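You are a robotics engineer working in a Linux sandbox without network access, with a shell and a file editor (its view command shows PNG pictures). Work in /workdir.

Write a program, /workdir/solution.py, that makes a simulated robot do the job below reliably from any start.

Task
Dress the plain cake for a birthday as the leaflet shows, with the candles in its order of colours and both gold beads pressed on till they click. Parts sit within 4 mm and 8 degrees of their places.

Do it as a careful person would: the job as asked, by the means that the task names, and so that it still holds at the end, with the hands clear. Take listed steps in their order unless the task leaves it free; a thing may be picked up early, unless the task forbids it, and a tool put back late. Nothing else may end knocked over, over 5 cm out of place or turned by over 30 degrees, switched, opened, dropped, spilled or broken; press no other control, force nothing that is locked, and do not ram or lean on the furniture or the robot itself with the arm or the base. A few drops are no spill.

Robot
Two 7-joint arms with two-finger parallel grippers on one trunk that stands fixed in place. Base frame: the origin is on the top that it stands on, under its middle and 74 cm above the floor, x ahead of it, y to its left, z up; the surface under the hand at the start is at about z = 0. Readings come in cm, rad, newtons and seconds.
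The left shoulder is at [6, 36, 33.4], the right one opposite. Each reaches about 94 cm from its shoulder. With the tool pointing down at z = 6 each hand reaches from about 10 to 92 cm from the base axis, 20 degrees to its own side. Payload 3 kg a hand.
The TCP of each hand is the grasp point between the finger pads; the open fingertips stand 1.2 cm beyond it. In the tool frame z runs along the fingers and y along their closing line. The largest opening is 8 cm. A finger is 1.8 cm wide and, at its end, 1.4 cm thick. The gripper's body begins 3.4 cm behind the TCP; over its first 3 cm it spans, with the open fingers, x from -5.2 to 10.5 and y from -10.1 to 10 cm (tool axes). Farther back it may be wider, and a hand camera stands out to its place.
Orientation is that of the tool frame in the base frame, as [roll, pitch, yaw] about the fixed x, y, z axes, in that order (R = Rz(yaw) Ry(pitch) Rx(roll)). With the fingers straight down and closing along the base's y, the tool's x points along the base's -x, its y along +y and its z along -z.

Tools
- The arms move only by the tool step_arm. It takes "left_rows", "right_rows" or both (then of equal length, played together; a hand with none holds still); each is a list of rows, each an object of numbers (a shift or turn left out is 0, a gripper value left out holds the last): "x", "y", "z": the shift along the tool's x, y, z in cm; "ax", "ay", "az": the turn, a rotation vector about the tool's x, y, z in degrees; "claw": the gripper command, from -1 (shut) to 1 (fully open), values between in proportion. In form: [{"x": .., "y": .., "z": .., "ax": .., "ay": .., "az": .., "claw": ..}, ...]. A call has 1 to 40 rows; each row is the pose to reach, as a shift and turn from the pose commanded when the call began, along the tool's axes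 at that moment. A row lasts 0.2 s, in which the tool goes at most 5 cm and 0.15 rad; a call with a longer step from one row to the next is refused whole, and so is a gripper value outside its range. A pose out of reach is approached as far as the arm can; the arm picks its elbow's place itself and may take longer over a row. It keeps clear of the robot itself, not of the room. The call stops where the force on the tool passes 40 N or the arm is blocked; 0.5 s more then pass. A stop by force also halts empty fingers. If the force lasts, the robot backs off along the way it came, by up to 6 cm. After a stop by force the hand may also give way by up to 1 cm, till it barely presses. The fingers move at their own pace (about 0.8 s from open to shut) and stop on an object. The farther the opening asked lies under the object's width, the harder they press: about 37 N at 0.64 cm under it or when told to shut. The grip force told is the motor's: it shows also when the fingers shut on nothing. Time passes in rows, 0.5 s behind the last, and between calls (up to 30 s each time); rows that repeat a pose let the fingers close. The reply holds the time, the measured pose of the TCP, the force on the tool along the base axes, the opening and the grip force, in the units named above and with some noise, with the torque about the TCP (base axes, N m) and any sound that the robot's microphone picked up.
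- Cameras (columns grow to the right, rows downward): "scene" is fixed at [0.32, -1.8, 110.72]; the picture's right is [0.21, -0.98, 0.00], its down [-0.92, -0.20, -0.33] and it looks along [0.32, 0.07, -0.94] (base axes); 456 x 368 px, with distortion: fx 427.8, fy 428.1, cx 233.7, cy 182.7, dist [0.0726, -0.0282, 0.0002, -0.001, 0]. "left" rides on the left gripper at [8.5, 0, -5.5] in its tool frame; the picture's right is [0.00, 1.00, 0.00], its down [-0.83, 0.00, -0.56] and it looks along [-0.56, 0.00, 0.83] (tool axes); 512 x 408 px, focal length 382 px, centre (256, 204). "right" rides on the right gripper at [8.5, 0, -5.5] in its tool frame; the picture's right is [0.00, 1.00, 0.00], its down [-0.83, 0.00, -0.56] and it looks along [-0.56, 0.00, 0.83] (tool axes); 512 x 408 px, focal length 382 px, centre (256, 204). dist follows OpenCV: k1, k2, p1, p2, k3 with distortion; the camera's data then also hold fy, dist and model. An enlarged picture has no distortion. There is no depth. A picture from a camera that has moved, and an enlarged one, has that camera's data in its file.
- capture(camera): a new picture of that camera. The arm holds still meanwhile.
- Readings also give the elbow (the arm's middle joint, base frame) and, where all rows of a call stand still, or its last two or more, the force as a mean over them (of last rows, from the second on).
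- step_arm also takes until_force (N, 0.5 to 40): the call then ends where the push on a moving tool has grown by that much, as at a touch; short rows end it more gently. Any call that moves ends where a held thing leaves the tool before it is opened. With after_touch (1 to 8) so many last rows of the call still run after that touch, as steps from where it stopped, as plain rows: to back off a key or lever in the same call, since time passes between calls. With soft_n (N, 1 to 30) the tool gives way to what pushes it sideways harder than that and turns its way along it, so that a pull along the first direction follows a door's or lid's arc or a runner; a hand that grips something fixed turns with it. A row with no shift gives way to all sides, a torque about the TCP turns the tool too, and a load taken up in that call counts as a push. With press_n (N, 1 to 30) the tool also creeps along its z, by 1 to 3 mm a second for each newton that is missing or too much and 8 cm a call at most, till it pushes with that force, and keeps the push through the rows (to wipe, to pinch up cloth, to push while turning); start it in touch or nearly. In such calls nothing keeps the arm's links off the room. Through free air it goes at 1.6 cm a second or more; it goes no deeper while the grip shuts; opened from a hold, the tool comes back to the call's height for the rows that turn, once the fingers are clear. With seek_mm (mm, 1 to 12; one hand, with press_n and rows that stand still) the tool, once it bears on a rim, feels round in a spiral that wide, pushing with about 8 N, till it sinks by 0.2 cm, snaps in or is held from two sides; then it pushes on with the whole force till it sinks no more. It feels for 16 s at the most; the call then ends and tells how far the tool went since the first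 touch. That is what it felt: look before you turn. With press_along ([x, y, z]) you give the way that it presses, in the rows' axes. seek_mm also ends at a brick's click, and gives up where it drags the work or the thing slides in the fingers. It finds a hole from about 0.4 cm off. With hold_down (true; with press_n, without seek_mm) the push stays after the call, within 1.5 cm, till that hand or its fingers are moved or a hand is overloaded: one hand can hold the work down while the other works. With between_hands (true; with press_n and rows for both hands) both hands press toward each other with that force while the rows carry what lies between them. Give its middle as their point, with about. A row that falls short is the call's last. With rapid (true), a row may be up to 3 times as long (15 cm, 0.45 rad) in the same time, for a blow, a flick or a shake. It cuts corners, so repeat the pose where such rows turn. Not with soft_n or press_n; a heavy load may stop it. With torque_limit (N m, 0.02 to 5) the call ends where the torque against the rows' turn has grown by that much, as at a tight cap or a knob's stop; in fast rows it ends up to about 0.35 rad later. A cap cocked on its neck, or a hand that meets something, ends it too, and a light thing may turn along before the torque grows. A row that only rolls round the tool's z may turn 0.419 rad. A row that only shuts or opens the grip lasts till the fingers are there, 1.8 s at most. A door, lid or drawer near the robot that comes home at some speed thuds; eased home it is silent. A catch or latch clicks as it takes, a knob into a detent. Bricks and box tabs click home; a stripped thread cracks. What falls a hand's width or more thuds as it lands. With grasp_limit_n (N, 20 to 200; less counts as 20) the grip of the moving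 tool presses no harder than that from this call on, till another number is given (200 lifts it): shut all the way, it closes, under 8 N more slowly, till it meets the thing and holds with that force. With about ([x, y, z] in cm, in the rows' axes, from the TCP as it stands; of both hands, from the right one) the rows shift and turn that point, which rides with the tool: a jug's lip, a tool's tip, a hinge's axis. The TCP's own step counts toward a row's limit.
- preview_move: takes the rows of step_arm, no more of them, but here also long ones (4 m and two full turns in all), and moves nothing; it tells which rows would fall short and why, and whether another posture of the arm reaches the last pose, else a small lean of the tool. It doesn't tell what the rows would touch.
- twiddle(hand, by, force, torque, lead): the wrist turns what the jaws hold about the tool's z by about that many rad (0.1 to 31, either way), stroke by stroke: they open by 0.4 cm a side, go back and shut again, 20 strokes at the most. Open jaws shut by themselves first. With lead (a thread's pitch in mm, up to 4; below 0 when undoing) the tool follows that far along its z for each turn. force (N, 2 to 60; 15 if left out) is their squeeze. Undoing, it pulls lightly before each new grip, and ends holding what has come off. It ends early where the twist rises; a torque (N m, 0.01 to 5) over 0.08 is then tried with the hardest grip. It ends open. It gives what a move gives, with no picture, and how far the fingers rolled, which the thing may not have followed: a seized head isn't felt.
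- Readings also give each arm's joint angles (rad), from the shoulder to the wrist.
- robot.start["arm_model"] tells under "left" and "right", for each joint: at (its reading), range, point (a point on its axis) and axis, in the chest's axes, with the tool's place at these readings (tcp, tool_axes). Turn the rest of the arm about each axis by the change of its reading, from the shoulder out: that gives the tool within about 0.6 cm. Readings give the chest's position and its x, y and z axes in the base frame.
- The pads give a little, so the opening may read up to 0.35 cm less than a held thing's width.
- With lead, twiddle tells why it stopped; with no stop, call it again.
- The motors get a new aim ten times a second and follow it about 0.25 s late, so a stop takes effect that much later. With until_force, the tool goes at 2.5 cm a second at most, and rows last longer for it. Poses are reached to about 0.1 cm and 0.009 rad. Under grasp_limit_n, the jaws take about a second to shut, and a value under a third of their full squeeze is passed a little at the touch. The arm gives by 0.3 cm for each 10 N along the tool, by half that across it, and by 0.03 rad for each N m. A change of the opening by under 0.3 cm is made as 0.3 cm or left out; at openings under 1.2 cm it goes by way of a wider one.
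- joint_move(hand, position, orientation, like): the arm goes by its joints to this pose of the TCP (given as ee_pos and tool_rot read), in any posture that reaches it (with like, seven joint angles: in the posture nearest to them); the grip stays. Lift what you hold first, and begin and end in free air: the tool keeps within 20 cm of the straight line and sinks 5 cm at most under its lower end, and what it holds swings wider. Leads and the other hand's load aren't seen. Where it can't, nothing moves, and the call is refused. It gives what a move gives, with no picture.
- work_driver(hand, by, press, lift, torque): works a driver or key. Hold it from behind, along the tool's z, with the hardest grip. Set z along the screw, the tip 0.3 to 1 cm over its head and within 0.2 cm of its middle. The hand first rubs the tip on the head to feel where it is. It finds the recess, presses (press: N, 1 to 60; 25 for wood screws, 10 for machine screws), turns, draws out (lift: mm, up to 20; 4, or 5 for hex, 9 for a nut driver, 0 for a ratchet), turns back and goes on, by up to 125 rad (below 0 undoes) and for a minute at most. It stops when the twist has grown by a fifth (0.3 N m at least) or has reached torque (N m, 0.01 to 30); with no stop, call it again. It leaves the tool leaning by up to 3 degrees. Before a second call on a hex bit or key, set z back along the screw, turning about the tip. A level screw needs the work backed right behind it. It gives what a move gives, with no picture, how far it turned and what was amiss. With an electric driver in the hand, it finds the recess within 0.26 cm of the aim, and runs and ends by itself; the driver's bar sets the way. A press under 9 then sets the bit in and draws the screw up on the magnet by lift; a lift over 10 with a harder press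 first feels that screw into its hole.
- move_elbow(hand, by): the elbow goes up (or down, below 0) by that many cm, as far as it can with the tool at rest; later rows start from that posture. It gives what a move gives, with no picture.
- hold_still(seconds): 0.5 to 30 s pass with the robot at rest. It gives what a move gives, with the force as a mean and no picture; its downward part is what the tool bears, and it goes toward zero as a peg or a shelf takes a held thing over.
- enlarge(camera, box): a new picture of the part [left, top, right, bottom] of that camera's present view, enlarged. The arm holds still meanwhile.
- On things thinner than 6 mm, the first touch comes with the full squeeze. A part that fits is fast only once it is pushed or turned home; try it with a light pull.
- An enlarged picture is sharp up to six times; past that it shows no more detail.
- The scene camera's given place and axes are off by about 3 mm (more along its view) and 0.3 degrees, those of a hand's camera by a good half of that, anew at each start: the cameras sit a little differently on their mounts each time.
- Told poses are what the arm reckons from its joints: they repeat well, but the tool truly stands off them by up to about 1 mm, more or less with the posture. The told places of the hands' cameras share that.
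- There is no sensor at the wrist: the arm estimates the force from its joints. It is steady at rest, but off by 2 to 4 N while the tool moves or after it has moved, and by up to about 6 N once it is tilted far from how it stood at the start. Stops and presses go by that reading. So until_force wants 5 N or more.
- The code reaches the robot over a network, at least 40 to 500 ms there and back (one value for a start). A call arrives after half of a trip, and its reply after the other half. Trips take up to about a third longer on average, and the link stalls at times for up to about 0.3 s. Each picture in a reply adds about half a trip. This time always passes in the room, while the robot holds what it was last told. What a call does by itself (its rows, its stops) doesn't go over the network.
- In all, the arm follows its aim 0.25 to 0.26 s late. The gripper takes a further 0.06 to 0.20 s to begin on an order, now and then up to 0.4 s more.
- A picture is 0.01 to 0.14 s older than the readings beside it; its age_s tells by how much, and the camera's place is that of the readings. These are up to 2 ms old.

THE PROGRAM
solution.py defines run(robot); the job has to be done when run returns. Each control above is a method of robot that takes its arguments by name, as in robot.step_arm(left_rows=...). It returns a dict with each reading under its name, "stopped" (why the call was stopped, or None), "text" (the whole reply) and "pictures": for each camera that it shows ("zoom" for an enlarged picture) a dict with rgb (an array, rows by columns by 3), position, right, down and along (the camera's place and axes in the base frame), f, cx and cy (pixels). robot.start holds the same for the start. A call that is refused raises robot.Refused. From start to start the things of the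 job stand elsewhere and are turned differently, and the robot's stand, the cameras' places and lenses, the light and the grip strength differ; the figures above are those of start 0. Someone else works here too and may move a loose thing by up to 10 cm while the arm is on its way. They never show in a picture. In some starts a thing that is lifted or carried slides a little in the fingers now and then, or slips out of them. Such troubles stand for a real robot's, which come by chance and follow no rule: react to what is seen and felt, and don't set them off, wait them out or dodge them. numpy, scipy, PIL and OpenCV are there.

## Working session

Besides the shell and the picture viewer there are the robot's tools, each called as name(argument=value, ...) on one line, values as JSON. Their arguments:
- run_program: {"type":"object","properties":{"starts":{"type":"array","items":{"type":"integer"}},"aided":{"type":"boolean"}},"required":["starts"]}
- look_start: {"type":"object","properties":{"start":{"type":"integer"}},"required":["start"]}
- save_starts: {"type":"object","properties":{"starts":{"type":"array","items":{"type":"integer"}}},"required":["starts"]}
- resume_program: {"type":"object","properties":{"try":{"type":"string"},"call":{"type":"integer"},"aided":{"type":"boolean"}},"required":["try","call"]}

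Start 0 reads:
time: 0.0
left_ee_pos: [49.69, 24.45, 32.71]
left_tool_rot: [3.14, 0.0, -3.141]
left_wrist_force: [0.0, 0.0, 0.0]
left_moment: [0.0, 0.0, 0.0]
left_gripper_width: 7.99
left_grasp_force: 0.1
left_joint angles: [0.129, -0.281, 0.124, 2.389, 0.038, 1.033, 0.227]
left_elbow: [4.99, 35.1, 66.01]
right_ee_pos: [54.34, -22.54, 32.87]
right_tool_rot: [-3.141, 0.0, 3.141]
right_wrist_force: [0.0, 0.0, 0.0]
right_moment: [0.0, 0.0, 0.0]
right_gripper_width: 7.99
right_grasp_force: 0.1
right_joint angles: [0.171, -0.131, 0.096, 2.231, 0.016, 1.042, 0.26]
right_elbow: [9.8, -34.52, 65.81]
chest position: [-0.0, -0.01, 33.38]
chest axes: [[1.0, 0.0004, 0.0], [-0.0004, 1.0, 0.0], [0.0, 0.0, 1.0]]
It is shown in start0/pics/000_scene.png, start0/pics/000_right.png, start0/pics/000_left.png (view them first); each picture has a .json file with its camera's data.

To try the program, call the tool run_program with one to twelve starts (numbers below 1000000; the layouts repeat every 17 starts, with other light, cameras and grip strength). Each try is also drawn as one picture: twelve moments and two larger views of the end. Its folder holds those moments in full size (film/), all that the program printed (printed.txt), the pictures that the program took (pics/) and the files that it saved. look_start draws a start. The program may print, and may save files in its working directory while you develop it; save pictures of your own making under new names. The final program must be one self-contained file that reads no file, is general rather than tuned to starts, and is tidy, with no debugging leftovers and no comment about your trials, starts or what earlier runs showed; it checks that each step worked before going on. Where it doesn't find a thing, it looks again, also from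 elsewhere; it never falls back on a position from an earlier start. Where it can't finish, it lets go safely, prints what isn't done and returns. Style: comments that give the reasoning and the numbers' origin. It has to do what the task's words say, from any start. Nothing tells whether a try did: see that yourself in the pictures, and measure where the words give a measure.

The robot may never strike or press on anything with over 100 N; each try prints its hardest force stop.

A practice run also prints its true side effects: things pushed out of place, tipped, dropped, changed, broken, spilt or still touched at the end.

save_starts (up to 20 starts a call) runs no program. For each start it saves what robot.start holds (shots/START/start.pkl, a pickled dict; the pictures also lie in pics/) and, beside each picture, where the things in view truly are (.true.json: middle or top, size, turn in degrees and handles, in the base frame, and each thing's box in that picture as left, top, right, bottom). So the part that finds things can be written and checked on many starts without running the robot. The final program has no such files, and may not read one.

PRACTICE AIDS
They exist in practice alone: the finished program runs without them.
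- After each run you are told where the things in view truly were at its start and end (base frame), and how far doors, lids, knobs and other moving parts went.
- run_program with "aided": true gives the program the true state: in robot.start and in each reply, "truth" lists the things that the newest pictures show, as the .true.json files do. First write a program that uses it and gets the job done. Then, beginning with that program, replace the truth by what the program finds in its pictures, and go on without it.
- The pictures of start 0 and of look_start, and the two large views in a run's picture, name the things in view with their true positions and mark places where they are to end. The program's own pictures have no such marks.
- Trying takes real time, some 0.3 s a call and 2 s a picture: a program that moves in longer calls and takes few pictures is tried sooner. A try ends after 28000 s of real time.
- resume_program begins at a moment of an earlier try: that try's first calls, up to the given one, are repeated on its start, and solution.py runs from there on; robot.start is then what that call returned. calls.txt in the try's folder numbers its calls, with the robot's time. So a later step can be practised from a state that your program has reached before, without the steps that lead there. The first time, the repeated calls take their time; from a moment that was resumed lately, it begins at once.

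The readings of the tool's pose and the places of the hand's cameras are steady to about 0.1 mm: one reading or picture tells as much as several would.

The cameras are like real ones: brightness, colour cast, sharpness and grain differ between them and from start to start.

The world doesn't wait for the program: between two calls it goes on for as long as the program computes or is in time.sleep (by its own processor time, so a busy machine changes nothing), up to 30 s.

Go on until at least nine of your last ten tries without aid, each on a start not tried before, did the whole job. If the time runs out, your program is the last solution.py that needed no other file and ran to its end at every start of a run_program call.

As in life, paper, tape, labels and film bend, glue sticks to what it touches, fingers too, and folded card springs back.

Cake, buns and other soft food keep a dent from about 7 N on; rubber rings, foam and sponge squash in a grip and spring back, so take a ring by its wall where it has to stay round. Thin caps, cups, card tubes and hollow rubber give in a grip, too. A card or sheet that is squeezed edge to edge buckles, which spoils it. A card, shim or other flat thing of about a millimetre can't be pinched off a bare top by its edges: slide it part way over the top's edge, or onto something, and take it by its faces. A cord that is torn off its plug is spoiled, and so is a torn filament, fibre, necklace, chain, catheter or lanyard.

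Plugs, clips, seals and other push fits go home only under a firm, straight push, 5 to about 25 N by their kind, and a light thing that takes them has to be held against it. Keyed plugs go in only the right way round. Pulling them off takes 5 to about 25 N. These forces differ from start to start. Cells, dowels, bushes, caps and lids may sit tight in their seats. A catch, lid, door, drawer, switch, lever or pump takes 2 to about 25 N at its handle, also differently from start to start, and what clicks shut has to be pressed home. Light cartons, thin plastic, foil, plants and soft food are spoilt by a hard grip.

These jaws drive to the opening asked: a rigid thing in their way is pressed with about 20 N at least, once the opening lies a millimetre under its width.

```bash
cd /workdir; ls -laR . | head -50; cat start0/pics/*.json; nproc; free -g; python3 -c "import cv2, numpy, scipy; print(cv2.__version__, numpy.__version__, scipy.__version__)"; python3 --version
```

```text
.:
total 16
drwxr-xr-x  4 agent agent 4096 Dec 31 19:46 .
drwxr-xr-x 22 root  root  4096 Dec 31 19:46 ..
drwxr-xr-x  2 agent agent 4096 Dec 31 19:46 pics
drwxr-xr-x  3 agent agent 4096 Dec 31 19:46 start0

./pics:
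total 8
drwxr-xr-x 2 agent agent 4096 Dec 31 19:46 .
drwxr-xr-x 4 agent agent 4096 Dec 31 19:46 ..

./start0:
total 12
drwxr-xr-x 3 agent agent 4096 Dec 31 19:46 .
drwxr-xr-x 4 agent agent 4096 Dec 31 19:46 ..
drwxr-xr-x 2 agent agent 4096 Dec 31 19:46 pics

./start0/pics:
total 836
drwxr-xr-x 2 agent agent   4096 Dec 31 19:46 .
drwxr-xr-x 3 agent agent   4096 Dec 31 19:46 ..
-rw-r--r-- 1 agent agent    192 Jan  1  1970 000_left.json
-rw-r--r-- 1 agent agent 307356 Jan  1  1970 000_left.png
-rw-r--r-- 1 agent agent    193 Jan  1  1970 000_right.json
-rw-r--r-- 1 agent agent 259031 Jan  1  1970 000_right.png
-rw-r--r-- 1 agent agent    270 Jan  1  1970 000_scene.json
-rw-r--r-- 1 agent agent 259253 Jan  1  1970 000_scene.png
{"position": [41.18, 24.46, 38.29], "right": [0.001, 1.0, 0.0002], "down": [0.8268, -0.0009, 0.5624], "along": [0.5624, -0.0004, -0.8269], "f": 381.5, "cx": 256.0, "cy": 204.0, "age_s": 0.097}{"position": [45.81, -22.58, 38.4], "right": [0.0008, 1.0, -0.0007], "down": [0.8267, -0.0002, 0.5628], "along": [0.5628, -0.001, -0.8267], "f": 381.5, "cx": 256.0, "cy": 204.0, "age_s": 0.111}{"position": [0.32, -1.8, 110.72], "right": [0.2137, -0.9769, 0.0], "down": [-0.9225, -0.2018, -0.3291], "along": [0.3215, 0.0703, -0.9443], "f": 427.8, "cx": 233.7, "cy": 182.7, "fy": 428.1, "dist": [0.0726, -0.0282, 0.0002, -0.001, 0], "model": "radial", "age_s": 0.1}2
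               total        used        free      shared  buff/cache   available
Mem:               3           0           3           0           0           3
Swap:              0           0           0
4.12.0 2.3.5 1.16.1
Python 3.13.15
```

View /workdir/start0/pics/000_scene.png

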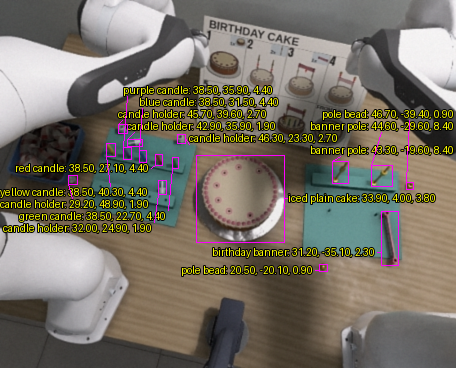

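View /workdir/start0/pics/000_right.png

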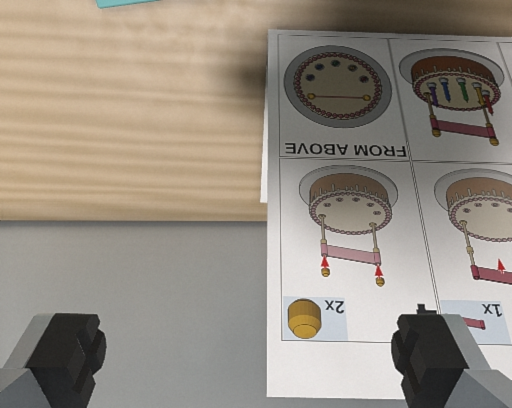

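View /workdir/start0/pics/000_left.png

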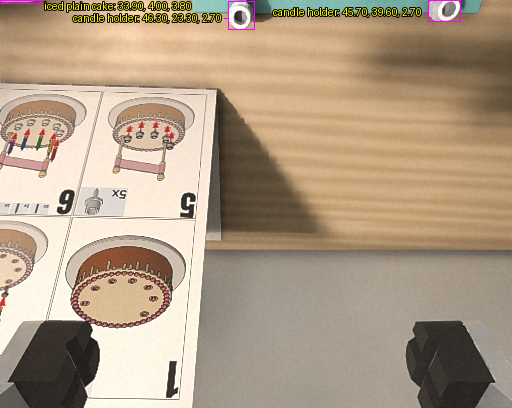

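save_starts(starts=[0,1,2,3,4,5,6,7,8,9,10,11,12,13,14,15,16])

```text
shots/0: start.pkl, pics/000_scene.true.json, pics/000_right.true.json, pics/000_left.true.json
shots/1: start.pkl, pics/000_scene.true.json, pics/000_right.true.json, pics/000_left.true.json
shots/2: start.pkl, pics/000_scene.true.json, pics/000_right.true.json, pics/000_left.true.json
shots/3: start.pkl, pics/000_scene.true.json, pics/000_right.true.json, pics/000_left.true.json
shots/4: start.pkl, pics/000_scene.true.json, pics/000_right.true.json, pics/000_left.true.json
shots/5: start.pkl, pics/000_scene.true.json, pics/000_right.true.json, pics/000_left.true.json
shots/6: start.pkl, pics/000_scene.true.json, pics/000_right.true.json, pics/000_left.true.json
shots/7: start.pkl, pics/000_scene.true.json, pics/000_right.true.json, pics/000_left.true.json
shots/8: start.pkl, pics/000_scene.true.json, pics/000_right.true.json, pics/000_left.true.json
shots/9: start.pkl, pics/000_scene.true.json, pics/000_right.true.json, pics/000_left.true.json
shots/10: start.pkl, pics/000_scene.true.json, pics/000_right.true.json, pics/000_left.true.json
shots/11: start.pkl, pics/000_scene.true.json, pics/000_right.true.json, pics/000_left.true.json
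shots/12: start.pkl, pics/000_scene.true.json, pics/000_right.true.json, pics/000_left.true.json
shots/13: start.pkl, pics/000_scene.true.json, pics/000_right.true.json, pics/000_left.true.json
shots/14: start.pkl, pics/000_scene.true.json, pics/000_right.true.json, pics/000_left.true.json
shots/15: start.pkl, pics/000_scene.true.json, pics/000_right.true.json, pics/000_left.true.json
shots/16: start.pkl, pics/000_scene.true.json, pics/000_right.true.json, pics/000_left.true.json
```

look_start(start=1)

```text
time: 0.0
left_ee_pos: [59.12, 16.83, 33.39]
left_tool_rot: [3.142, 0.0, -3.141]
left_wrist_force: [0.0, 0.0, 0.0]
left_moment: [0.0, 0.0, 0.0]
left_gripper_width: 7.99
left_grasp_force: 0.2
left_joint angles: [0.271, 0.051, 0.077, 2.002, -0.003, 1.089, 0.351]
left_elbow: [15.32, 32.8, 64.6]
right_ee_pos: [48.46, -31.61, 27.59]
right_tool_rot: [-3.141, 0.0, 3.141]
right_wrist_force: [0.0, 0.0, 0.0]
right_moment: [0.0, 0.0, 0.0]
right_gripper_width: 7.99
right_grasp_force: 0.0
right_joint angles: [0.026, -0.291, 0.075, 2.543, 0.028, 0.89, 0.08]
right_elbow: [4.79, -35.4, 66.01]
chest position: [-0.01, 0.0, 33.39]
chest axes: [[1.0, 0.0004, 0.0], [-0.0004, 1.0, 0.0], [0.0, 0.0, 1.0]]
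pictures: runs/002_start1/pics/000_scene.png, runs/002_start1/pics/000_right.png, runs/002_start1/pics/000_left.png
```

```bash
cd /workdir; ls -R shots/0 runs; cat shots/0/pics/000_scene.true.json; echo; python3 -c "
import pickle
s=pickle.load(open('shots/0/start.pkl','rb'))
for k,v in s.items():
    if k=='pictures':
        for c,p in v.items(): print(c,{a:(b.shape if a=='rgb' else b) for a,b in p.items()})
    else: print(k,repr(v))
"
```

```text
runs:
002_start1

runs/002_start1:
pics

runs/002_start1/pics:
000_left.json
000_left.png
000_right.json
000_right.png
000_scene.json
000_scene.png

shots/0:
pics
start.pkl

shots/0/pics:
000_left.json
000_left.png
000_left.true.json
000_right.json
000_right.png
000_right.true.json
000_scene.json
000_scene.png
000_scene.true.json
{"time_s": 0.0, "things": [{"name": "iced plain cake", "centre": [33.9, 4.0, 3.8], "size": [23.6, 23.6, 7.5], "yaw": -179.0, "tilt": 0, "foot_top_z": [0.0, 7.5], "box": [196, 155, 284, 242]}, {"name": "candle holder", "centre": [42.9, 35.9, 1.9], "size": [2.1, 2.1, 3.7], "yaw": -160.0, "tilt": 99, "foot_top_z": [0.1, 3.7], "box": [127, 139, 142, 146]}, {"name": "red candle", "centre": [38.5, 27.1, 4.4], "size": [1.0, 1.0, 7.2], "yaw": -90.0, "tilt": 0, "foot_top_z": [0.8, 8.0], "box": [155, 154, 162, 165]}, {"name": "candle holder", "centre": [45.7, 39.6, 2.7], "size": [2.1, 2.1, 3.7], "yaw": -57.0, "tilt": 0, "foot_top_z": [0.8, 4.5], "box": [118, 124, 127, 133]}, {"name": "yellow candle", "centre": [38.5, 40.3, 4.4], "size": [1.0, 1.0, 7.2], "yaw": -90.0, "tilt": 0, "foot_top_z": [0.8, 8.0], "box": [106, 143, 115, 156]}, {"name": "candle holder", "centre": [29.2, 48.9, 1.9], "size": [2.1, 2.1, 3.7], "yaw": -16.0, "tilt": 180, "foot_top_z": [0.0, 3.7], "box": [68, 175, 77, 184]}, {"name": "green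 candle", "centre": [38.5, 22.7, 4.4], "size": [1.0, 1.0, 7.2], "yaw": -90.0, "tilt": 0, "foot_top_z": [0.8, 8.0], "box": [172, 157, 178, 168]}, {"name": "candle holder", "centre": [32.0, 24.9, 1.9], "size": [2.1, 2.1, 3.7], "yaw": 97.0, "tilt": 100, "foot_top_z": [0.2, 3.6], "box": [158, 180, 166, 194]}, {"name": "blue candle", "centre": [38.5, 31.5, 4.4], "size": [1.0, 1.0, 7.2], "yaw": -90.0, "tilt": 0, "foot_top_z": [0.8, 8.0], "box": [139, 150, 146, 162]}, {"name": "candle holder", "centre": [46.3, 23.3, 2.7], "size": [2.1, 2.1, 3.7], "yaw": -150.0, "tilt": 0, "foot_top_z": [0.8, 4.5], "box": [177, 134, 185, 143]}, {"name": "purple candle", "centre": [38.5, 35.9, 4.4], "size": [1.0, 1.0, 7.2], "yaw": -90.0, "tilt": 0, "foot_top_z": [0.8, 8.0], "box": [123, 147, 131, 159]}, {"name": "banner pole", "centre": [43.3, -19.6, 8.4], "size": [1.5, 1.5, 15.0], "yaw": -83.0, "tilt": 0, "foot_top_z": [0.9, 15.9], "box": [332, 161, 348, 183]}, {"name": "banner pole", "centre": [44.6, -29.6, 8.4], "size": [1.5, 1.5, 15.0], "yaw": -83.0, "tilt": 0, "foot_top_z": [0.9, 15.9], "box": [371, 165, 392, 186]}, {"name": "birthday banner", "centre": [31.2, -35.1, 2.3], "size": [13.3, 1.3, 3.0], "yaw": 15.0, "tilt": 0, "foot_top_z": [0.8, 3.8], "box": [381, 211, 398, 265]}, {"name": "pole bead", "centre": [20.5, -20.1, 0.9], "size": [1.7, 1.7, 1.7], "yaw": 62.0, "tilt": 0, "foot_top_z": [0.0, 1.7], "box": [319, 264, 327, 271]}, {"name": "pole bead", "centre": [46.7, -39.4, 0.9], "size": [1.7, 1.7, 1.7], "yaw": 80.0, "tilt": 180, "foot_top_z": [0.0, 1.7], "box": [406, 182, 413, 189]}]}
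stopped None
text 'time: 0.0\nleft_ee_pos: [49.69, 24.45, 32.71]\nleft_tool_rot: [3.14, 0.0, -3.141]\nleft_wrist_force: [0.0, 0.0, 0.0]\nleft_moment: [0.0, 0.0, 0.0]\nleft_gripper_width: 7.99\nleft_grasp_force: 0.1\nleft_joint angles: [0.129, -0.281, 0.124, 2.389, 0.038, 1.033, 0.227]\nleft_elbow: [4.99, 35.1, 66.01]\nright_ee_pos: [54.34, -22.54, 32.87]\nright_tool_rot: [-3.141, 0.0, 3.141]\nright_wrist_force: [0.0, 0.0, 0.0]\nright_moment: [0.0, 0.0, 0.0]\nright_gripper_width: 7.99\nright_grasp_force: 0.1\nright_joint angles: [0.171, -0.131, 0.096, 2.231, 0.016, 1.042, 0.26]\nright_elbow: [9.8, -34.52, 65.81]\nchest position: [-0.0, -0.01, 33.38]\nchest axes: [[1.0, 0.0004, 0.0], [-0.0004, 1.0, 0.0], [0.0, 0.0, 1.0]]'
time 0.0
left_ee_pos [49.69, 24.45, 32.71]
left_tool_rot [3.14, 0.0, -3.141]
left_wrist_force [0.0, 0.0, 0.0]
left_moment [0.0, 0.0, 0.0]
left_gripper_width 7.99
left_grasp_force 0.1
left_joint angles [0.129, -0.281, 0.124, 2.389, 0.038, 1.033, 0.227]
left_elbow [4.99, 35.1, 66.01]
right_ee_pos [54.34, -22.54, 32.87]
right_tool_rot [-3.141, 0.0, 3.141]
right_wrist_force [0.0, 0.0, 0.0]
right_moment [0.0, 0.0, 0.0]
right_gripper_width 7.99
right_grasp_force 0.1
right_joint angles [0.171, -0.131, 0.096, 2.231, 0.016, 1.042, 0.26]
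right_elbow [9.8, -34.52, 65.81]
chest position [-0.0, -0.01, 33.38]
chest axes [[1.0, 0.0004, 0.0], [-0.0004, 1.0, 0.0], [0.0, 0.0, 1.0]]
scene {'position': array([  0.32,  -1.8 , 110.72]), 'right': array([ 0.2137, -0.9769,  0.    ]), 'down': array([-0.9225, -0.2018, -0.3291]), 'along': array([ 0.3215,  0.0703, -0.9443]), 'f': 427.8, 'cx': 233.7, 'cy': 182.7, 'fy': 428.1, 'dist': array([ 0.0726, -0.0282,  0.0002, -0.001 ,  0.    ]), 'model': 'radial', 'age_s': 0.1, 'rgb': (368, 456, 3)}
right {'position': array([ 45.81, -22.58,  38.4 ]), 'right': array([ 8.e-04,  1.e+00, -7.e-04]), 'down': array([ 8.267e-01, -2.000e-04,  5.628e-01]), 'along': array([ 0.5628, -0.001 , -0.8267]), 'f': 381.5, 'cx': 256.0, 'cy': 204.0, 'age_s': 0.111, 'rgb': (408, 512, 3)}
left {'position': array([41.18, 24.46, 38.29]), 'right': array([1.e-03, 1.e+00, 2.e-04]), 'down': array([ 0.8268, -0.0009,  0.5624]), 'along': array([ 5.624e-01, -4.000e-04, -8.269e-01]), 'f': 381.5, 'cx': 256.0, 'cy': 204.0, 'age_s': 0.097, 'rgb': (408, 512, 3)}
arm_model {'left': {'at': [0.1295, -0.28117, 0.12305, 2.38883, 0.03875, 1.03306, 0.22777], 'range': [[-2.86234, 2.86234], [-1.72788, 1.72788], [-2.86234, 2.86234], [0.10472, 3.03687], [-2.86234, 2.86234], [-0.57596, 3.12414], [-3.64774, 2.07694]], 'point': [[6.0, 36.0, 0.0], [6.0, 36.0, 0.0], [-2.69, 37.13, 30.36], [4.97, 35.11, 32.63], [41.14, 26.41, 20.02], [41.14, 26.41, 20.02], [49.7, 24.43, 9.31]], 'axis': [[0.0, 0.0, -1.0], [0.1291, 0.9916, 0.0], [0.2751, -0.0358, -0.9607], [0.2452, 0.9689, 0.0341], [-0.8364, 0.1936, 0.5129], [0.226, 0.9741, 0.0009], [0.0006, -0.001, 1.0]], 'slides': [False, False, False, False, False, False, False], 'tcp': [49.7, 24.44, -0.69], 'tool_axes': [[-1.0, 0.0002, 0.0006], [0.0002, 1.0, 0.001], [-0.0006, 0.001, -1.0]]}, 'right': {'at':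 [0.17174, -0.13177, 0.09634, 2.23018, 0.01484, 1.04249, 0.25988], 'range': [[-2.86234, 2.86234], [-1.72788, 1.72788], [-2.86234, 2.86234], [0.10472, 3.03687], [-2.86234, 2.86234], [-0.57596, 3.12414], [-3.64774, 2.07694]], 'point': [[6.0, -36.0, 0.0], [6.0, -36.0, 0.0], [1.91, -36.71, 31.33], [9.79, -34.54, 32.41], [45.83, -24.83, 20.18], [45.83, -24.83, 20.18], [54.34, -22.57, 9.48]], 'axis': [[0.0, 0.0, 1.0], [-0.1708, 0.9853, 0.0], [-0.1294, -0.0224, 0.9913], [-0.264, 0.9644, -0.0126], [0.8347, 0.2219, -0.504], [-0.2568, 0.9665, 0.0002], [-0.0001, 0.0002, -1.0]], 'slides': [False, False, False, False, False, False, False], 'tcp': [54.34, -22.57, -0.52], 'tool_axes': [[-1.0, 0.0002, 0.0001], [0.0002, 1.0, 0.0002], [-0.0001, 0.0002, -1.0]]}}
```

```bash
cd /workdir; mkdir -p v; python3 -c "
import pickle,cv2,numpy as np
ims=[]
for i in range(17):
    s=pickle.load(open(f'shots/{i}/start.pkl','rb'))
    im=s['pictures']['scene']['rgb'][:,:,::-1].copy()
    cv2.putText(im,str(i),(5,360),0,0.8,(0,0,255),2)
    ims.append(im)
ims.append(ims[0]*0)
cv2.imwrite('v/a.png',np.vstack([np.hstack(ims[r*3:r*3+3]) for r in range(3)]))
cv2.imwrite('v/b.png',np.vstack([np.hstack(ims[r*3:r*3+3]) for r in range(3,6)]))
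"
```

```text
(no output)
```

View /workdir/v/a.png

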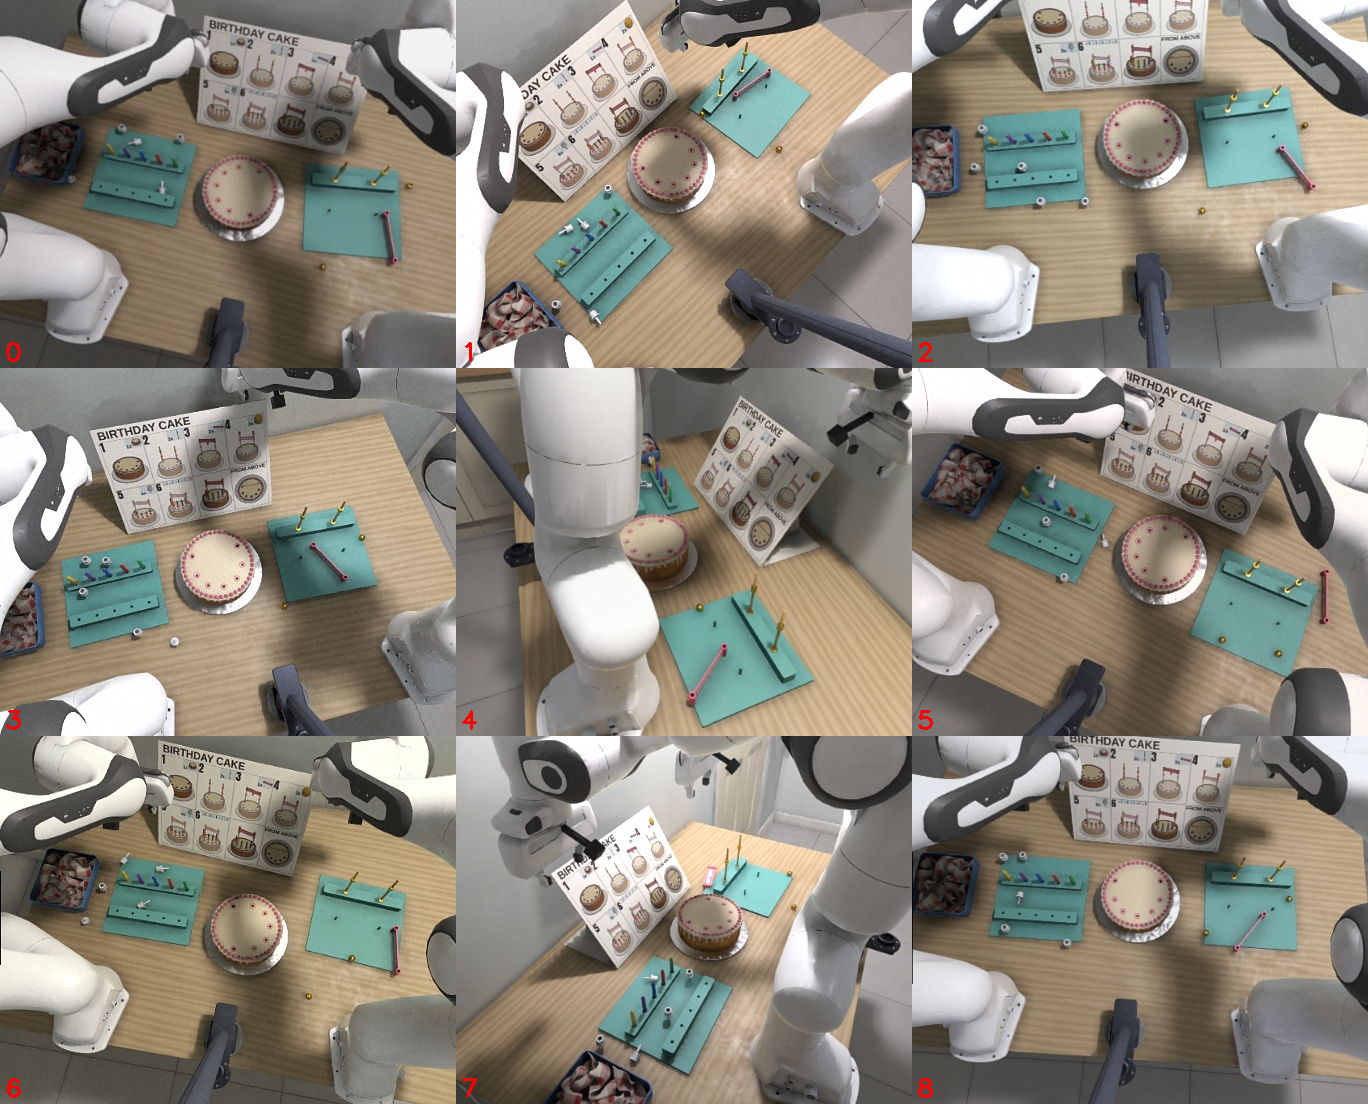

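View /workdir/v/b.png

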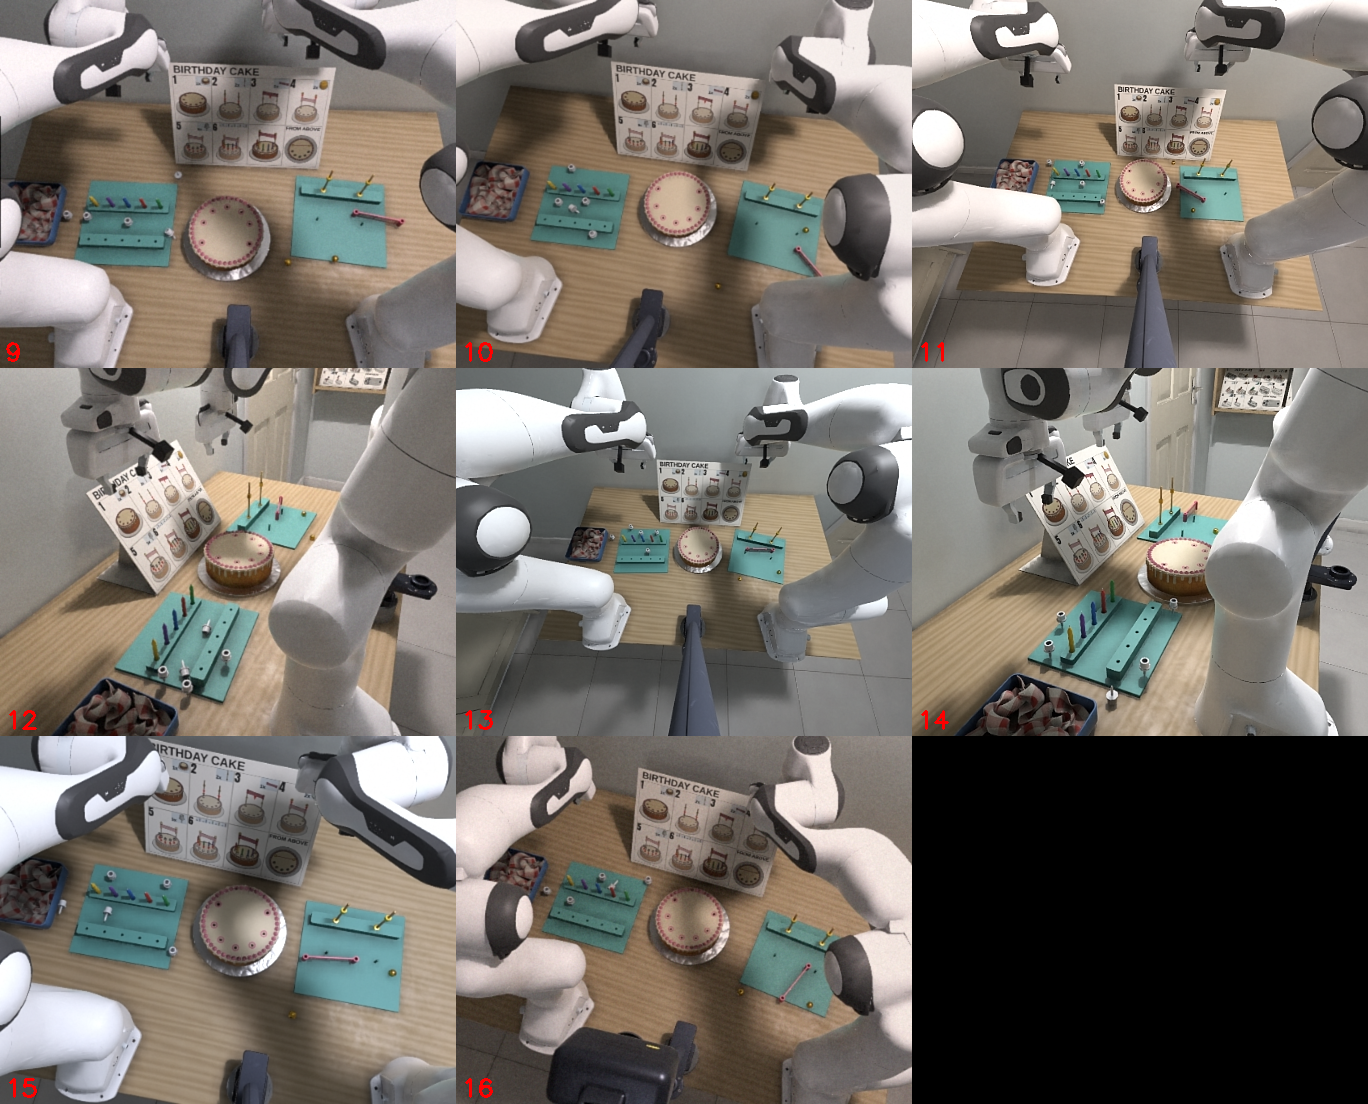

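```bash
cd /workdir; python3 -c "
import json,pickle
for i in range(17):
    T={}
    for c in ['scene','left','right']:
        for t in json.load(open(f'shots/{i}/pics/000_{c}.true.json'))['things']:
            T[(t['name'],tuple(t['centre']))]=t
    s=pickle.load(open(f'shots/{i}/start.pkl','rb'))
    print('==',i,s['left_ee_pos'],s['right_ee_pos'],s['chest position'],'cam',s['pictures']['scene']['position'],s['pictures']['scene']['f'],s['pictures']['left']['f'],s['pictures']['right']['f'])
    for k in sorted(T):
        t=T[k]
        if 'candle' in k[0] and 'holder' not in k[0] and k[0][:3] not in('yel','gre'): continue
        print('  ',t['name'][-6:],t['centre'],t['yaw'],t['tilt'],t['foot_top_z'], t['size'] if i<1 or 'cake' in k[0] else '')
"
```

```text
== 0 [49.69, 24.45, 32.71] [54.34, -22.54, 32.87] [-0.0, -0.01, 33.38] cam [  0.32  -1.8  110.72] 427.8 381.5 381.5
   r pole [43.3, -19.6, 8.4] -83.0 0 [0.9, 15.9] [1.5, 1.5, 15.0]
   r pole [44.6, -29.6, 8.4] -83.0 0 [0.9, 15.9] [1.5, 1.5, 15.0]
   banner [31.2, -35.1, 2.3] 15.0 0 [0.8, 3.8] [13.3, 1.3, 3.0]
   holder [29.2, 48.9, 1.9] -16.0 180 [0.0, 3.7] [2.1, 2.1, 3.7]
   holder [32.0, 24.9, 1.9] 97.0 100 [0.2, 3.6] [2.1, 2.1, 3.7]
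   holder [42.9, 35.9, 1.9] -160.0 99 [0.1, 3.7] [2.1, 2.1, 3.7]
   holder [45.7, 39.6, 2.7] -57.0 0 [0.8, 4.5] [2.1, 2.1, 3.7]
   holder [46.3, 23.3, 2.7] -150.0 0 [0.8, 4.5] [2.1, 2.1, 3.7]
   candle [38.5, 22.7, 4.4] -90.0 0 [0.8, 8.0] [1.0, 1.0, 7.2]
   n cake [33.9, 4.0, 3.8] -179.0 0 [0.0, 7.5] [23.6, 23.6, 7.5]
   e bead [20.5, -20.1, 0.9] 62.0 0 [0.0, 1.7] [1.7, 1.7, 1.7]
   e bead [46.7, -39.4, 0.9] 80.0 180 [0.0, 1.7] [1.7, 1.7, 1.7]
   candle [38.5, 40.3, 4.4] -90.0 0 [0.8, 8.0] [1.0, 1.0, 7.2]
== 1 [59.12, 16.83, 33.39] [48.46, -31.61, 27.59] [-0.01, 0.0, 33.39] cam [  7.41  12.91 108.19] 426.8 381.5 381.5
   r pole [42.6, -34.7, 8.4] -85.0 0 [0.9, 15.9] 
   r pole [43.4, -44.7, 8.4] -85.0 0 [0.9, 15.9] 
   banner [38.5, -43.6, 2.3] 81.0 0 [0.8, 3.8] 
   holder [23.8, 28.3, 1.9] 77.0 99 [0.1, 3.7] 
   holder [32.8, 32.5, 1.9] -162.0 1 [0.0, 3.7] 
   holder [43.3, 15.6, 1.9] 86.0 101 [0.2, 3.7] 
   holder [44.6, 5.0, 2.7] -25.0 0 [0.8, 4.5] 
   holder [44.9, 19.7, 1.9] 161.0 100 [0.2, 3.6] 
   candle [38.5, 7.7, 4.4] -90.0 0 [0.8, 8.0] 
   n cake [37.4, -10.2, 3.8] -90.0 0 [0.0, 7.5] [23.6, 23.6, 7.5]
   e bead [20.7, -34.8, 0.9] 128.0 0 [0.0, 1.7] 
   e bead [42.6, -27.7, 1.7] 139.0 0 [0.8, 2.5] 
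   candle [38.5, 25.3, 4.4] -90.0 0 [0.8, 8.0] 
== 2 [60.02, 22.99, 32.76] [47.8, -26.82, 35.58] [-0.0, -0.0, 33.39] cam [  5.42   0.27 109.45] 434.4 381.5 381.5
   r pole [41.6, -23.8, 8.4] -88.0 0 [0.9, 15.9] 
   r pole [41.9, -33.8, 8.4] -88.0 0 [0.9, 15.9] 
   banner [25.1, -39.1, 2.3] 30.0 0 [0.8, 3.8] 
   holder [21.6, 13.9, 1.9] -46.0 1 [0.0, 3.7] 
   holder [22.6, 24.7, 2.7] -34.0 0 [0.8, 4.5] 
   holder [31.7, 28.8, 2.7] -70.0 0 [0.8, 4.5] 
   holder [32.7, 40.5, 1.9] 51.0 1 [0.0, 3.7] 
   holder [42.2, 38.1, 2.7] 128.0 0 [0.8, 4.5] 
   candle [38.5, 17.7, 4.4] -90.0 0 [0.8, 8.0] 
   n cake [35.4, -1.5, 3.8] -91.0 0 [0.0, 7.5] [23.6, 23.6, 7.5]
   e bead [16.7, -14.7, 0.9] 47.0 0 [0.0, 1.7] 
   e bead [36.2, -43.6, 0.9] 45.0 124 [-0.5, 2.2] 
   candle [38.5, 35.3, 4.4] -90.0 0 [0.8, 8.0] 
== 3 [48.59, 38.72, 33.3] [68.6, -11.5, 27.28] [0.01, -0.0, 33.4] cam [  3.71  12.33 102.38] 389.2 381.5 381.5
   r pole [41.0, -25.5, 8.4] -93.0 0 [0.9, 15.9] 
   r pole [41.5, -15.5, 8.4] -93.0 0 [0.9, 15.9] 
   banner [30.4, -20.6, 2.3] 25.0 0 [0.8, 3.8] 
   holder [20.0, 23.6, 1.9] 66.0 180 [0.0, 3.7] 
   holder [24.4, 32.0, 1.9] 81.0 1 [0.0, 3.7] 
   holder [37.9, 43.6, 2.7] -80.0 0 [0.8, 4.5] 
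   holder [44.8, 36.8, 2.7] -28.0 0 [0.8, 4.5] 
   holder [46.3, 41.9, 2.7] 109.0 0 [0.8, 4.5] 
   candle [41.1, 28.0, 4.4] -90.0 0 [0.8, 8.0] 
   n cake [35.5, 8.5, 3.8] -90.0 0 [0.0, 7.5] [23.6, 23.6, 7.5]
   e bead [21.9, -6.0, 0.9] 118.0 0 [0.0, 1.7] 
   e bead [35.1, -32.2, 1.7] 100.0 0 [0.8, 2.5] 
   candle [41.1, 45.6, 4.4] -90.0 0 [0.8, 8.0] 
== 4 [57.1, 33.24, 30.71] [63.55, -20.5, 31.14] [0.01, 0.03, 33.4] cam [  6.52 -71.8   70.48] 373.2 381.5 381.5
   r pole [36.7, -28.8, 8.4] -88.0 0 [0.9, 15.9] 
   r pole [37.0, -38.8, 8.4] -88.0 0 [0.9, 15.9] 
   banner [22.9, -38.5, 2.3] -143.0 0 [0.8, 3.8] 
   eaflet [55.2, 6.5, 13.3] -87.0 0 [0.0, 26.5] [42.0, 19.3, 26.5]
   holder [28.2, 31.7, 1.9] 41.0 99 [0.1, 3.7] 
   holder [28.7, 28.9, 1.9] -80.0 99 [0.1, 3.7] 
   holder [34.5, 42.2, 1.9] -125.0 0 [0.0, 3.7] Traceback (most recent call last):
  File "<string>", line 13, in <module>
    print('  ',t['name'][-6:],t['centre'],t['yaw'],t['tilt'],t['foot_top_z'], t['size'] if i<1 or 'cake' in k[0] else '')
                                          ~^^^^^^^
KeyError: 'yaw'
```

```bash
cd /workdir; python3 -c "
import json,pickle
for i in range(4,17):
    T={}
    for c in ['scene','left','right']:
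        for t in json.load(open(f'shots/{i}/pics/000_{c}.true.json'))['things']:
            if 'yaw' not in t: print(t); continue
            T[(t['name'],tuple(t['centre']))]=t
    s=pickle.load(open(f'shots/{i}/start.pkl','rb'))
    print('==',i,s['left_ee_pos'],s['right_ee_pos'],'cam',s['pictures']['scene']['position'],s['pictures']['scene']['f'])
    out=[]
    for k in sorted(T):
        t=T[k]
        if 'candle' in k[0] and 'holder' not in k[0] and k[0][:3] not in('yel','gre'): continue
        out.append('%s %s y%d t%d'%(t['name'][-6:],t['centre'],t['yaw'],t['tilt']))
    print('; '.join(out))
"
```

```text
{'name': 'checked tea towel', 'centre': [30.7, 52.4, 2.2], 'corners': [[22.4, 59.6, 0.5], [22.4, 46.3, 0.5], [37.9, 45.4, 2.2], [38.4, 58.2, 3.1]], 'top_z': 5.4, 'own_corners': [[22.4, 59.6, 0.5], [22.4, 46.3, 0.5], [38.0, 45.6, 4.0], [35.0, 59.6, 0.6]], 'lies_open': 0.21, 'box': [185, 68, 201, 86]}
{'name': 'checked tea towel', 'centre': [30.7, 52.4, 2.2], 'corners': [[22.4, 59.6, 0.5], [22.4, 46.3, 0.5], [37.9, 45.4, 2.2], [38.4, 58.2, 3.1]], 'top_z': 5.4, 'own_corners': [[22.4, 59.6, 0.5], [22.4, 46.3, 0.5], [38.0, 45.6, 4.0], [35.0, 59.6, 0.6]], 'lies_open': 0.21}
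{'name': 'checked tea towel', 'centre': [30.7, 52.4, 2.2], 'corners': [[22.4, 59.6, 0.5], [22.4, 46.3, 0.5], [37.9, 45.4, 2.2], [38.4, 58.2, 3.1]], 'top_z': 5.4, 'own_corners': [[22.4, 59.6, 0.5], [22.4, 46.3, 0.5], [38.0, 45.6, 4.0], [35.0, 59.6, 0.6]], 'lies_open': 0.21}
== 4 [57.1, 33.24, 30.71] [63.55, -20.5, 31.14] cam [  6.52 -71.8   70.48] 373.2
r pole [36.7, -28.8, 8.4] y-88 t0; r pole [37.0, -38.8, 8.4] y-88 t0; banner [22.9, -38.5, 2.3] y-143 t0; eaflet [55.2, 6.5, 13.3] y-87 t0; holder [28.2, 31.7, 1.9] y41 t99; holder [28.7, 28.9, 1.9] y-80 t99; holder [34.5, 42.2, 1.9] y-125 t0; candle [33.5, 17.7, 4.4] y-90 t0; n cake [22.0, -2.1, 3.8] y-97 t0; e bead [27.2, -22.7, 1.7] y-152 t0; candle [33.5, 35.3, 4.4] y-90 t0
== 5 [54.03, 17.01, 27.78] [56.86, -26.21, 31.27] cam [  7.73 -12.47 108.44] 437.6
r pole [41.5, -34.5, 8.4] y-90 t0; r pole [41.5, -24.5, 8.4] y-90 t0; banner [44.3, -43.6, 1.5] y16 t0; holder [22.6, 16.5, 2.7] y-134 t0; holder [33.9, 27.3, 2.7] y-133 t0; holder [35.9, 12.3, 1.1] y122 t100; holder [45.1, 31.6, 1.9] y-135 t100; holder [46.2, 35.9, 2.7] y-174 t0; candle [38.5, 17.7, 4.4] y-90 t0; n cake [37.1, -3.1, 3.8] y178 t0; e bead [24.3, -24.5, 1.7] y-109 t0; e bead [26.7, -37.7, 1.7] y105 t0; candle [38.5, 35.3, 4.4] y-90 t0
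== 6 [43.92, 27.74, 32.72] [54.82, -20.41, 30.38] cam [ -5.63  -4.09 107.56] 396.3
r pole [44.3, -37.2, 8.4] y-95 t0; r pole [45.1, -27.2, 8.4] y-95 t0; banner [30.4, -42.0, 2.3] y-176 t0; holder [24.6, 43.9, 1.9] y10 t180; holder [32.3, 28.8, 1.9] y30 t101; holder [35.0, 41.5, 1.9] y-74 t1; holder [44.0, 26.1, 1.9] y2 t99; holder [45.6, 37.8, 1.9] y62 t100; candle [38.5, 17.7, 4.4] y-90 t0; n cake [28.5, -1.4, 3.8] y11 t0; e bead [14.3, -20.6, 0.9] y105 t0; e bead [26.4, -30.9, 1.7] y44 t0; candle [38.5, 35.3, 4.4] y-90 t0
== 7 [56.31, 37.71, 35.6] [48.11, -6.42, 37.5] cam [ 7.07 78.56 75.94] 353.2
r pole [40.8, -24.9, 8.4] y-93 t0; r pole [41.3, -15.0, 8.4] y-93 t0; banner [48.2, -17.4, 1.1] y-74 t90; holder [32.8, 39.5, 2.7] y-64 t0; holder [33.6, 27.1, 2.7] y38 t0; holder [34.8, 50.0, 1.1] y52 t100; holder [42.6, 32.0, 1.9] y110 t100; holder [42.9, 51.9, 1.9] y150 t1; candle [38.5, 27.7, 4.4] y-90 t0; n cake [36.9, 7.7, 3.8] y-92 t0; e bead [17.0, -14.7, 0.9] y83 t0; e bead [22.9, -31.2, 1.7] y100 t0; candle [38.5, 45.3, 4.4] y-90 t0
== 8 [49.06, 21.3, 33.21] [56.05, -32.94, 31.71] cam [ -0.31  -5.38 108.14] 402.7
r pole [43.2, -36.6, 8.4] y-90 t0; r pole [43.2, -26.6, 8.4] y-90 t0; banner [28.1, -31.1, 2.3] y144 t0; holder [21.6, 17.3, 1.9] y46 t1; holder [24.2, 33.8, 2.7] y135 t0; holder [33.1, 32.1, 1.9] y-107 t100; holder [44.5, 37.7, 2.7] y-85 t0; holder [45.2, 32.3, 2.7] y-33 t0; candle [38.5, 17.7, 4.4] y-90 t0; n cake [35.0, -0.5, 3.8] y-87 t0; e bead [27.1, -19.6, 1.7] y-164 t0; e bead [38.4, -42.1, 1.7] y-4 t0; candle [38.5, 35.3, 4.4] y-90 t0
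== 9 [53.66, 27.24, 32.77] [60.79, -12.56, 37.71] cam [-5.290e+00 -2.000e-02  1.062e+02] 402.7
r pole [39.3, -32.2, 8.4] y-95 t0; r pole [40.1, -22.2, 8.4] y-95 t0; banner [32.9, -36.6, 2.3] y80 t0; holder [26.1, 19.0, 1.4] y-160 t45; holder [28.6, 30.6, 2.7] y-41 t0; holder [29.7, 41.7, 2.7] y133 t0; holder [30.1, 47.4, 1.9] y-173 t1; holder [43.9, 19.0, 1.9] y-169 t180; candle [33.5, 22.7, 4.4] y-90 t0; n cake [26.1, 4.0, 3.8] y91 t0; e bead [19.9, -12.5, 0.8] y108 t89; e bead [21.3, -24.7, 1.7] y60 t0; candle [33.5, 40.3, 4.4] y-90 t0
== 10 [62.99, 15.13, 35.25] [59.59, -32.69, 27.21] cam [  1.62 -10.2  105.12] 355.3
r pole [36.8, -38.5, 8.4] y-98 t0; r pole [38.1, -28.6, 8.4] y-98 t0; banner [19.6, -42.5, 2.3] y44 t0; holder [20.8, 20.5, 2.7] y-124 t0; holder [27.7, 28.0, 1.9] y-33 t100; holder [29.1, 32.6, 2.7] y9 t0; holder [30.3, 24.7, 2.7] y176 t0; holder [40.3, 31.4, 2.7] y-103 t0; candle [33.5, 17.7, 4.4] y-90 t0; n cake [32.2, -2.7, 3.8] y-87 t0; e bead [11.1, -16.9, 0.9] y48 t0; e bead [30.1, -41.0, 1.7] y180 t0; candle [33.5, 35.3, 4.4] y-90 t0
== 11 [52.15, 37.26, 34.9] [59.82, -18.23, 35.27] cam [-9.9   0.3  89.14] 227.2
r pole [36.5, -29.5, 8.4] y-90 t0; r pole [36.5, -19.5, 8.4] y-90 t0; banner [27.9, -16.1, 2.3] y-120 t0; eaflet [54.8, -4.7, 13.3] y-91 t0; holder [21.6, 19.5, 2.7] y25 t0; holder [28.4, 41.8, 1.9] y73 t100; holder [29.2, 28.8, 2.7] y25 t0; holder [38.8, 30.7, 2.7] y-96 t0; holder [39.1, 45.0, 1.9] y2 t1; candle [33.5, 22.7, 4.4] y-90 t0; n cake [30.5, 3.5, 3.8] y-90 t0; candle [33.5, 40.3, 4.4] y-90 t0
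== 12 [49.15, 24.09, 35.11] [52.5, -20.48, 27.42] cam [ 2.93 74.2  63.  ] 361.1
r pole [43.4, -34.4, 8.4] y-91 t0; r pole [43.6, -24.4, 8.4] y-91 t0; banner [37.0, -36.8, 2.3] y103 t0; holder [25.0, 31.0, 2.7] y-9 t0; holder [28.9, 39.9, 1.9] y141 t0; holder [32.0, 36.1, 1.9] y36 t101; holder [33.2, 24.1, 1.9] y7 t100; holder [34.4, 39.7, 2.7] y124 t0; candle [40.0, 19.1, 4.4] y-84 t0; n cake [36.2, -0.2, 3.8] y-87 t0; e bead [21.5, -24.7, 0.9] y11 t0; e bead [28.0, -37.4, 1.7] y-171 t0; candle [38.2, 36.7, 4.4] y-84 t0
== 13 [51.7, 26.02, 36.06] [64.58, -23.41, 29.21] cam [-9.67  0.34 89.34] 202.0
 board [35.3, -29.5, 1.6] y-102 t0; r pole [41.1, -35.8, 8.4] y-102 t0; r pole [43.1, -26.0, 8.4] y-102 t0; banner [36.8, -30.2, 2.3] y-90 t0; eaflet [61.1, -1.3, 13.3] y-90 t0; n cake [35.7, -0.8, 3.8] y-90 t0
== 14 [47.77, 29.69, 28.93] [52.7, -10.59, 32.41] cam [ 4.15 82.32 55.59] 384.3
r pole [42.2, -34.5, 8.4] y-92 t0; r pole [42.5, -24.5, 8.4] y-92 t0; banner [36.9, -40.6, 2.3] y88 t0; eaflet [59.6, -8.2, 13.3] y-91 t0; holder [23.5, 34.4, 2.7] y-58 t0; holder [24.5, 15.0, 2.7] y-83 t0; holder [26.7, 41.3, 1.9] y53 t180; holder [42.3, 37.2, 2.7] y-178 t0; holder [45.1, 28.8, 2.7] y-102 t0; candle [38.5, 17.7, 4.4] y-90 t0; n cake [27.3, -0.6, 3.8] y-84 t0; e bead [25.2, -29.5, 1.7] y29 t0; candle [38.5, 35.3, 4.4] y-90 t0
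== 15 [52.77, 36.19, 28.79] [55.4, -7.9, 32.45] cam [  6.04   5.13 106.66] 435.4
r pole [41.5, -24.5, 8.4] y-90 t0; r pole [41.5, -14.5, 8.4] y-90 t0; banner [31.9, -14.3, 2.3] y98 t0; holder [26.8, 23.5, 1.9] y168 t1; holder [33.1, 53.8, 1.1] y93 t100; holder [33.2, 41.9, 1.9] y-91 t100; holder [43.1, 42.9, 2.7] y60 t0; holder [43.5, 28.6, 2.7] y-2 t0; candle [38.5, 27.7, 4.4] y-90 t0; n cake [35.5, 8.5, 3.8] y-90 t0; e bead [17.3, -7.4, 0.8] y94 t87; e bead [31.4, -29.6, 1.7] y29 t0; candle [38.5, 45.3, 4.4] y-90 t0
== 16 [49.19, 45.78, 32.13] [57.98, -10.45, 31.34] cam [-13.46  -6.92 137.73] 497.7
r pole [40.8, -29.9, 8.4] y-97 t0; r pole [41.9, -20.0, 8.4] y-97 t0; banner [27.6, -25.0, 2.3] y156 t0; holder [33.0, 43.3, 2.7] y-95 t0; holder [34.4, 51.4, 1.9] y-71 t1; holder [42.0, 33.3, 1.9] y60 t100; holder [42.9, 37.0, 2.7] y-138 t0; holder [46.1, 23.7, 1.9] y-54 t1; candle [38.5, 27.7, 4.4] y-90 t0; n cake [36.0, 7.8, 3.8] y-95 t0; e bead [21.2, -11.3, 0.9] y-161 t180; e bead [23.0, -30.3, 1.7] y-39 t0; candle [38.5, 45.3, 4.4] y-90 t0
```

```bash
cd /workdir; cat > solution.py <<'EOF'
import numpy as np, pickle, time
from scipy.spatial.transform import Rotation as Rot
def run(robot):
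    def z(cam, box):
        r = robot.enlarge(camera=cam, box=box)
        p = r['pictures']['zoom']
        print(cam, box, p['rgb'].shape, {k:v for k,v in p.items() if k!='rgb'})
    r=robot.step_arm(left_rows=[dict(x=0,y=3*(i+1),z=-1*(i+1)) for i in range(6)], right_rows=[dict(x=0,y=-3*(i+1),z=-1*(i+1)) for i in range(6)])
    print(r['text'], r.keys(), r['pictures'].keys())
    z('scene',[190,5,370,160])
    z('scene',[195,20,285,90])
    z('scene',[275,30,365,105])
    z('scene',[190,70,280,145])
    z('scene',[270,85,360,160])
    z('scene',[190,150,290,245])
    z('scene',[60,115,200,230])
    z('scene',[295,155,420,275])
    r=robot.capture(camera='scene')
    print(r['text'])
EOF
```

```text
(no output)
```

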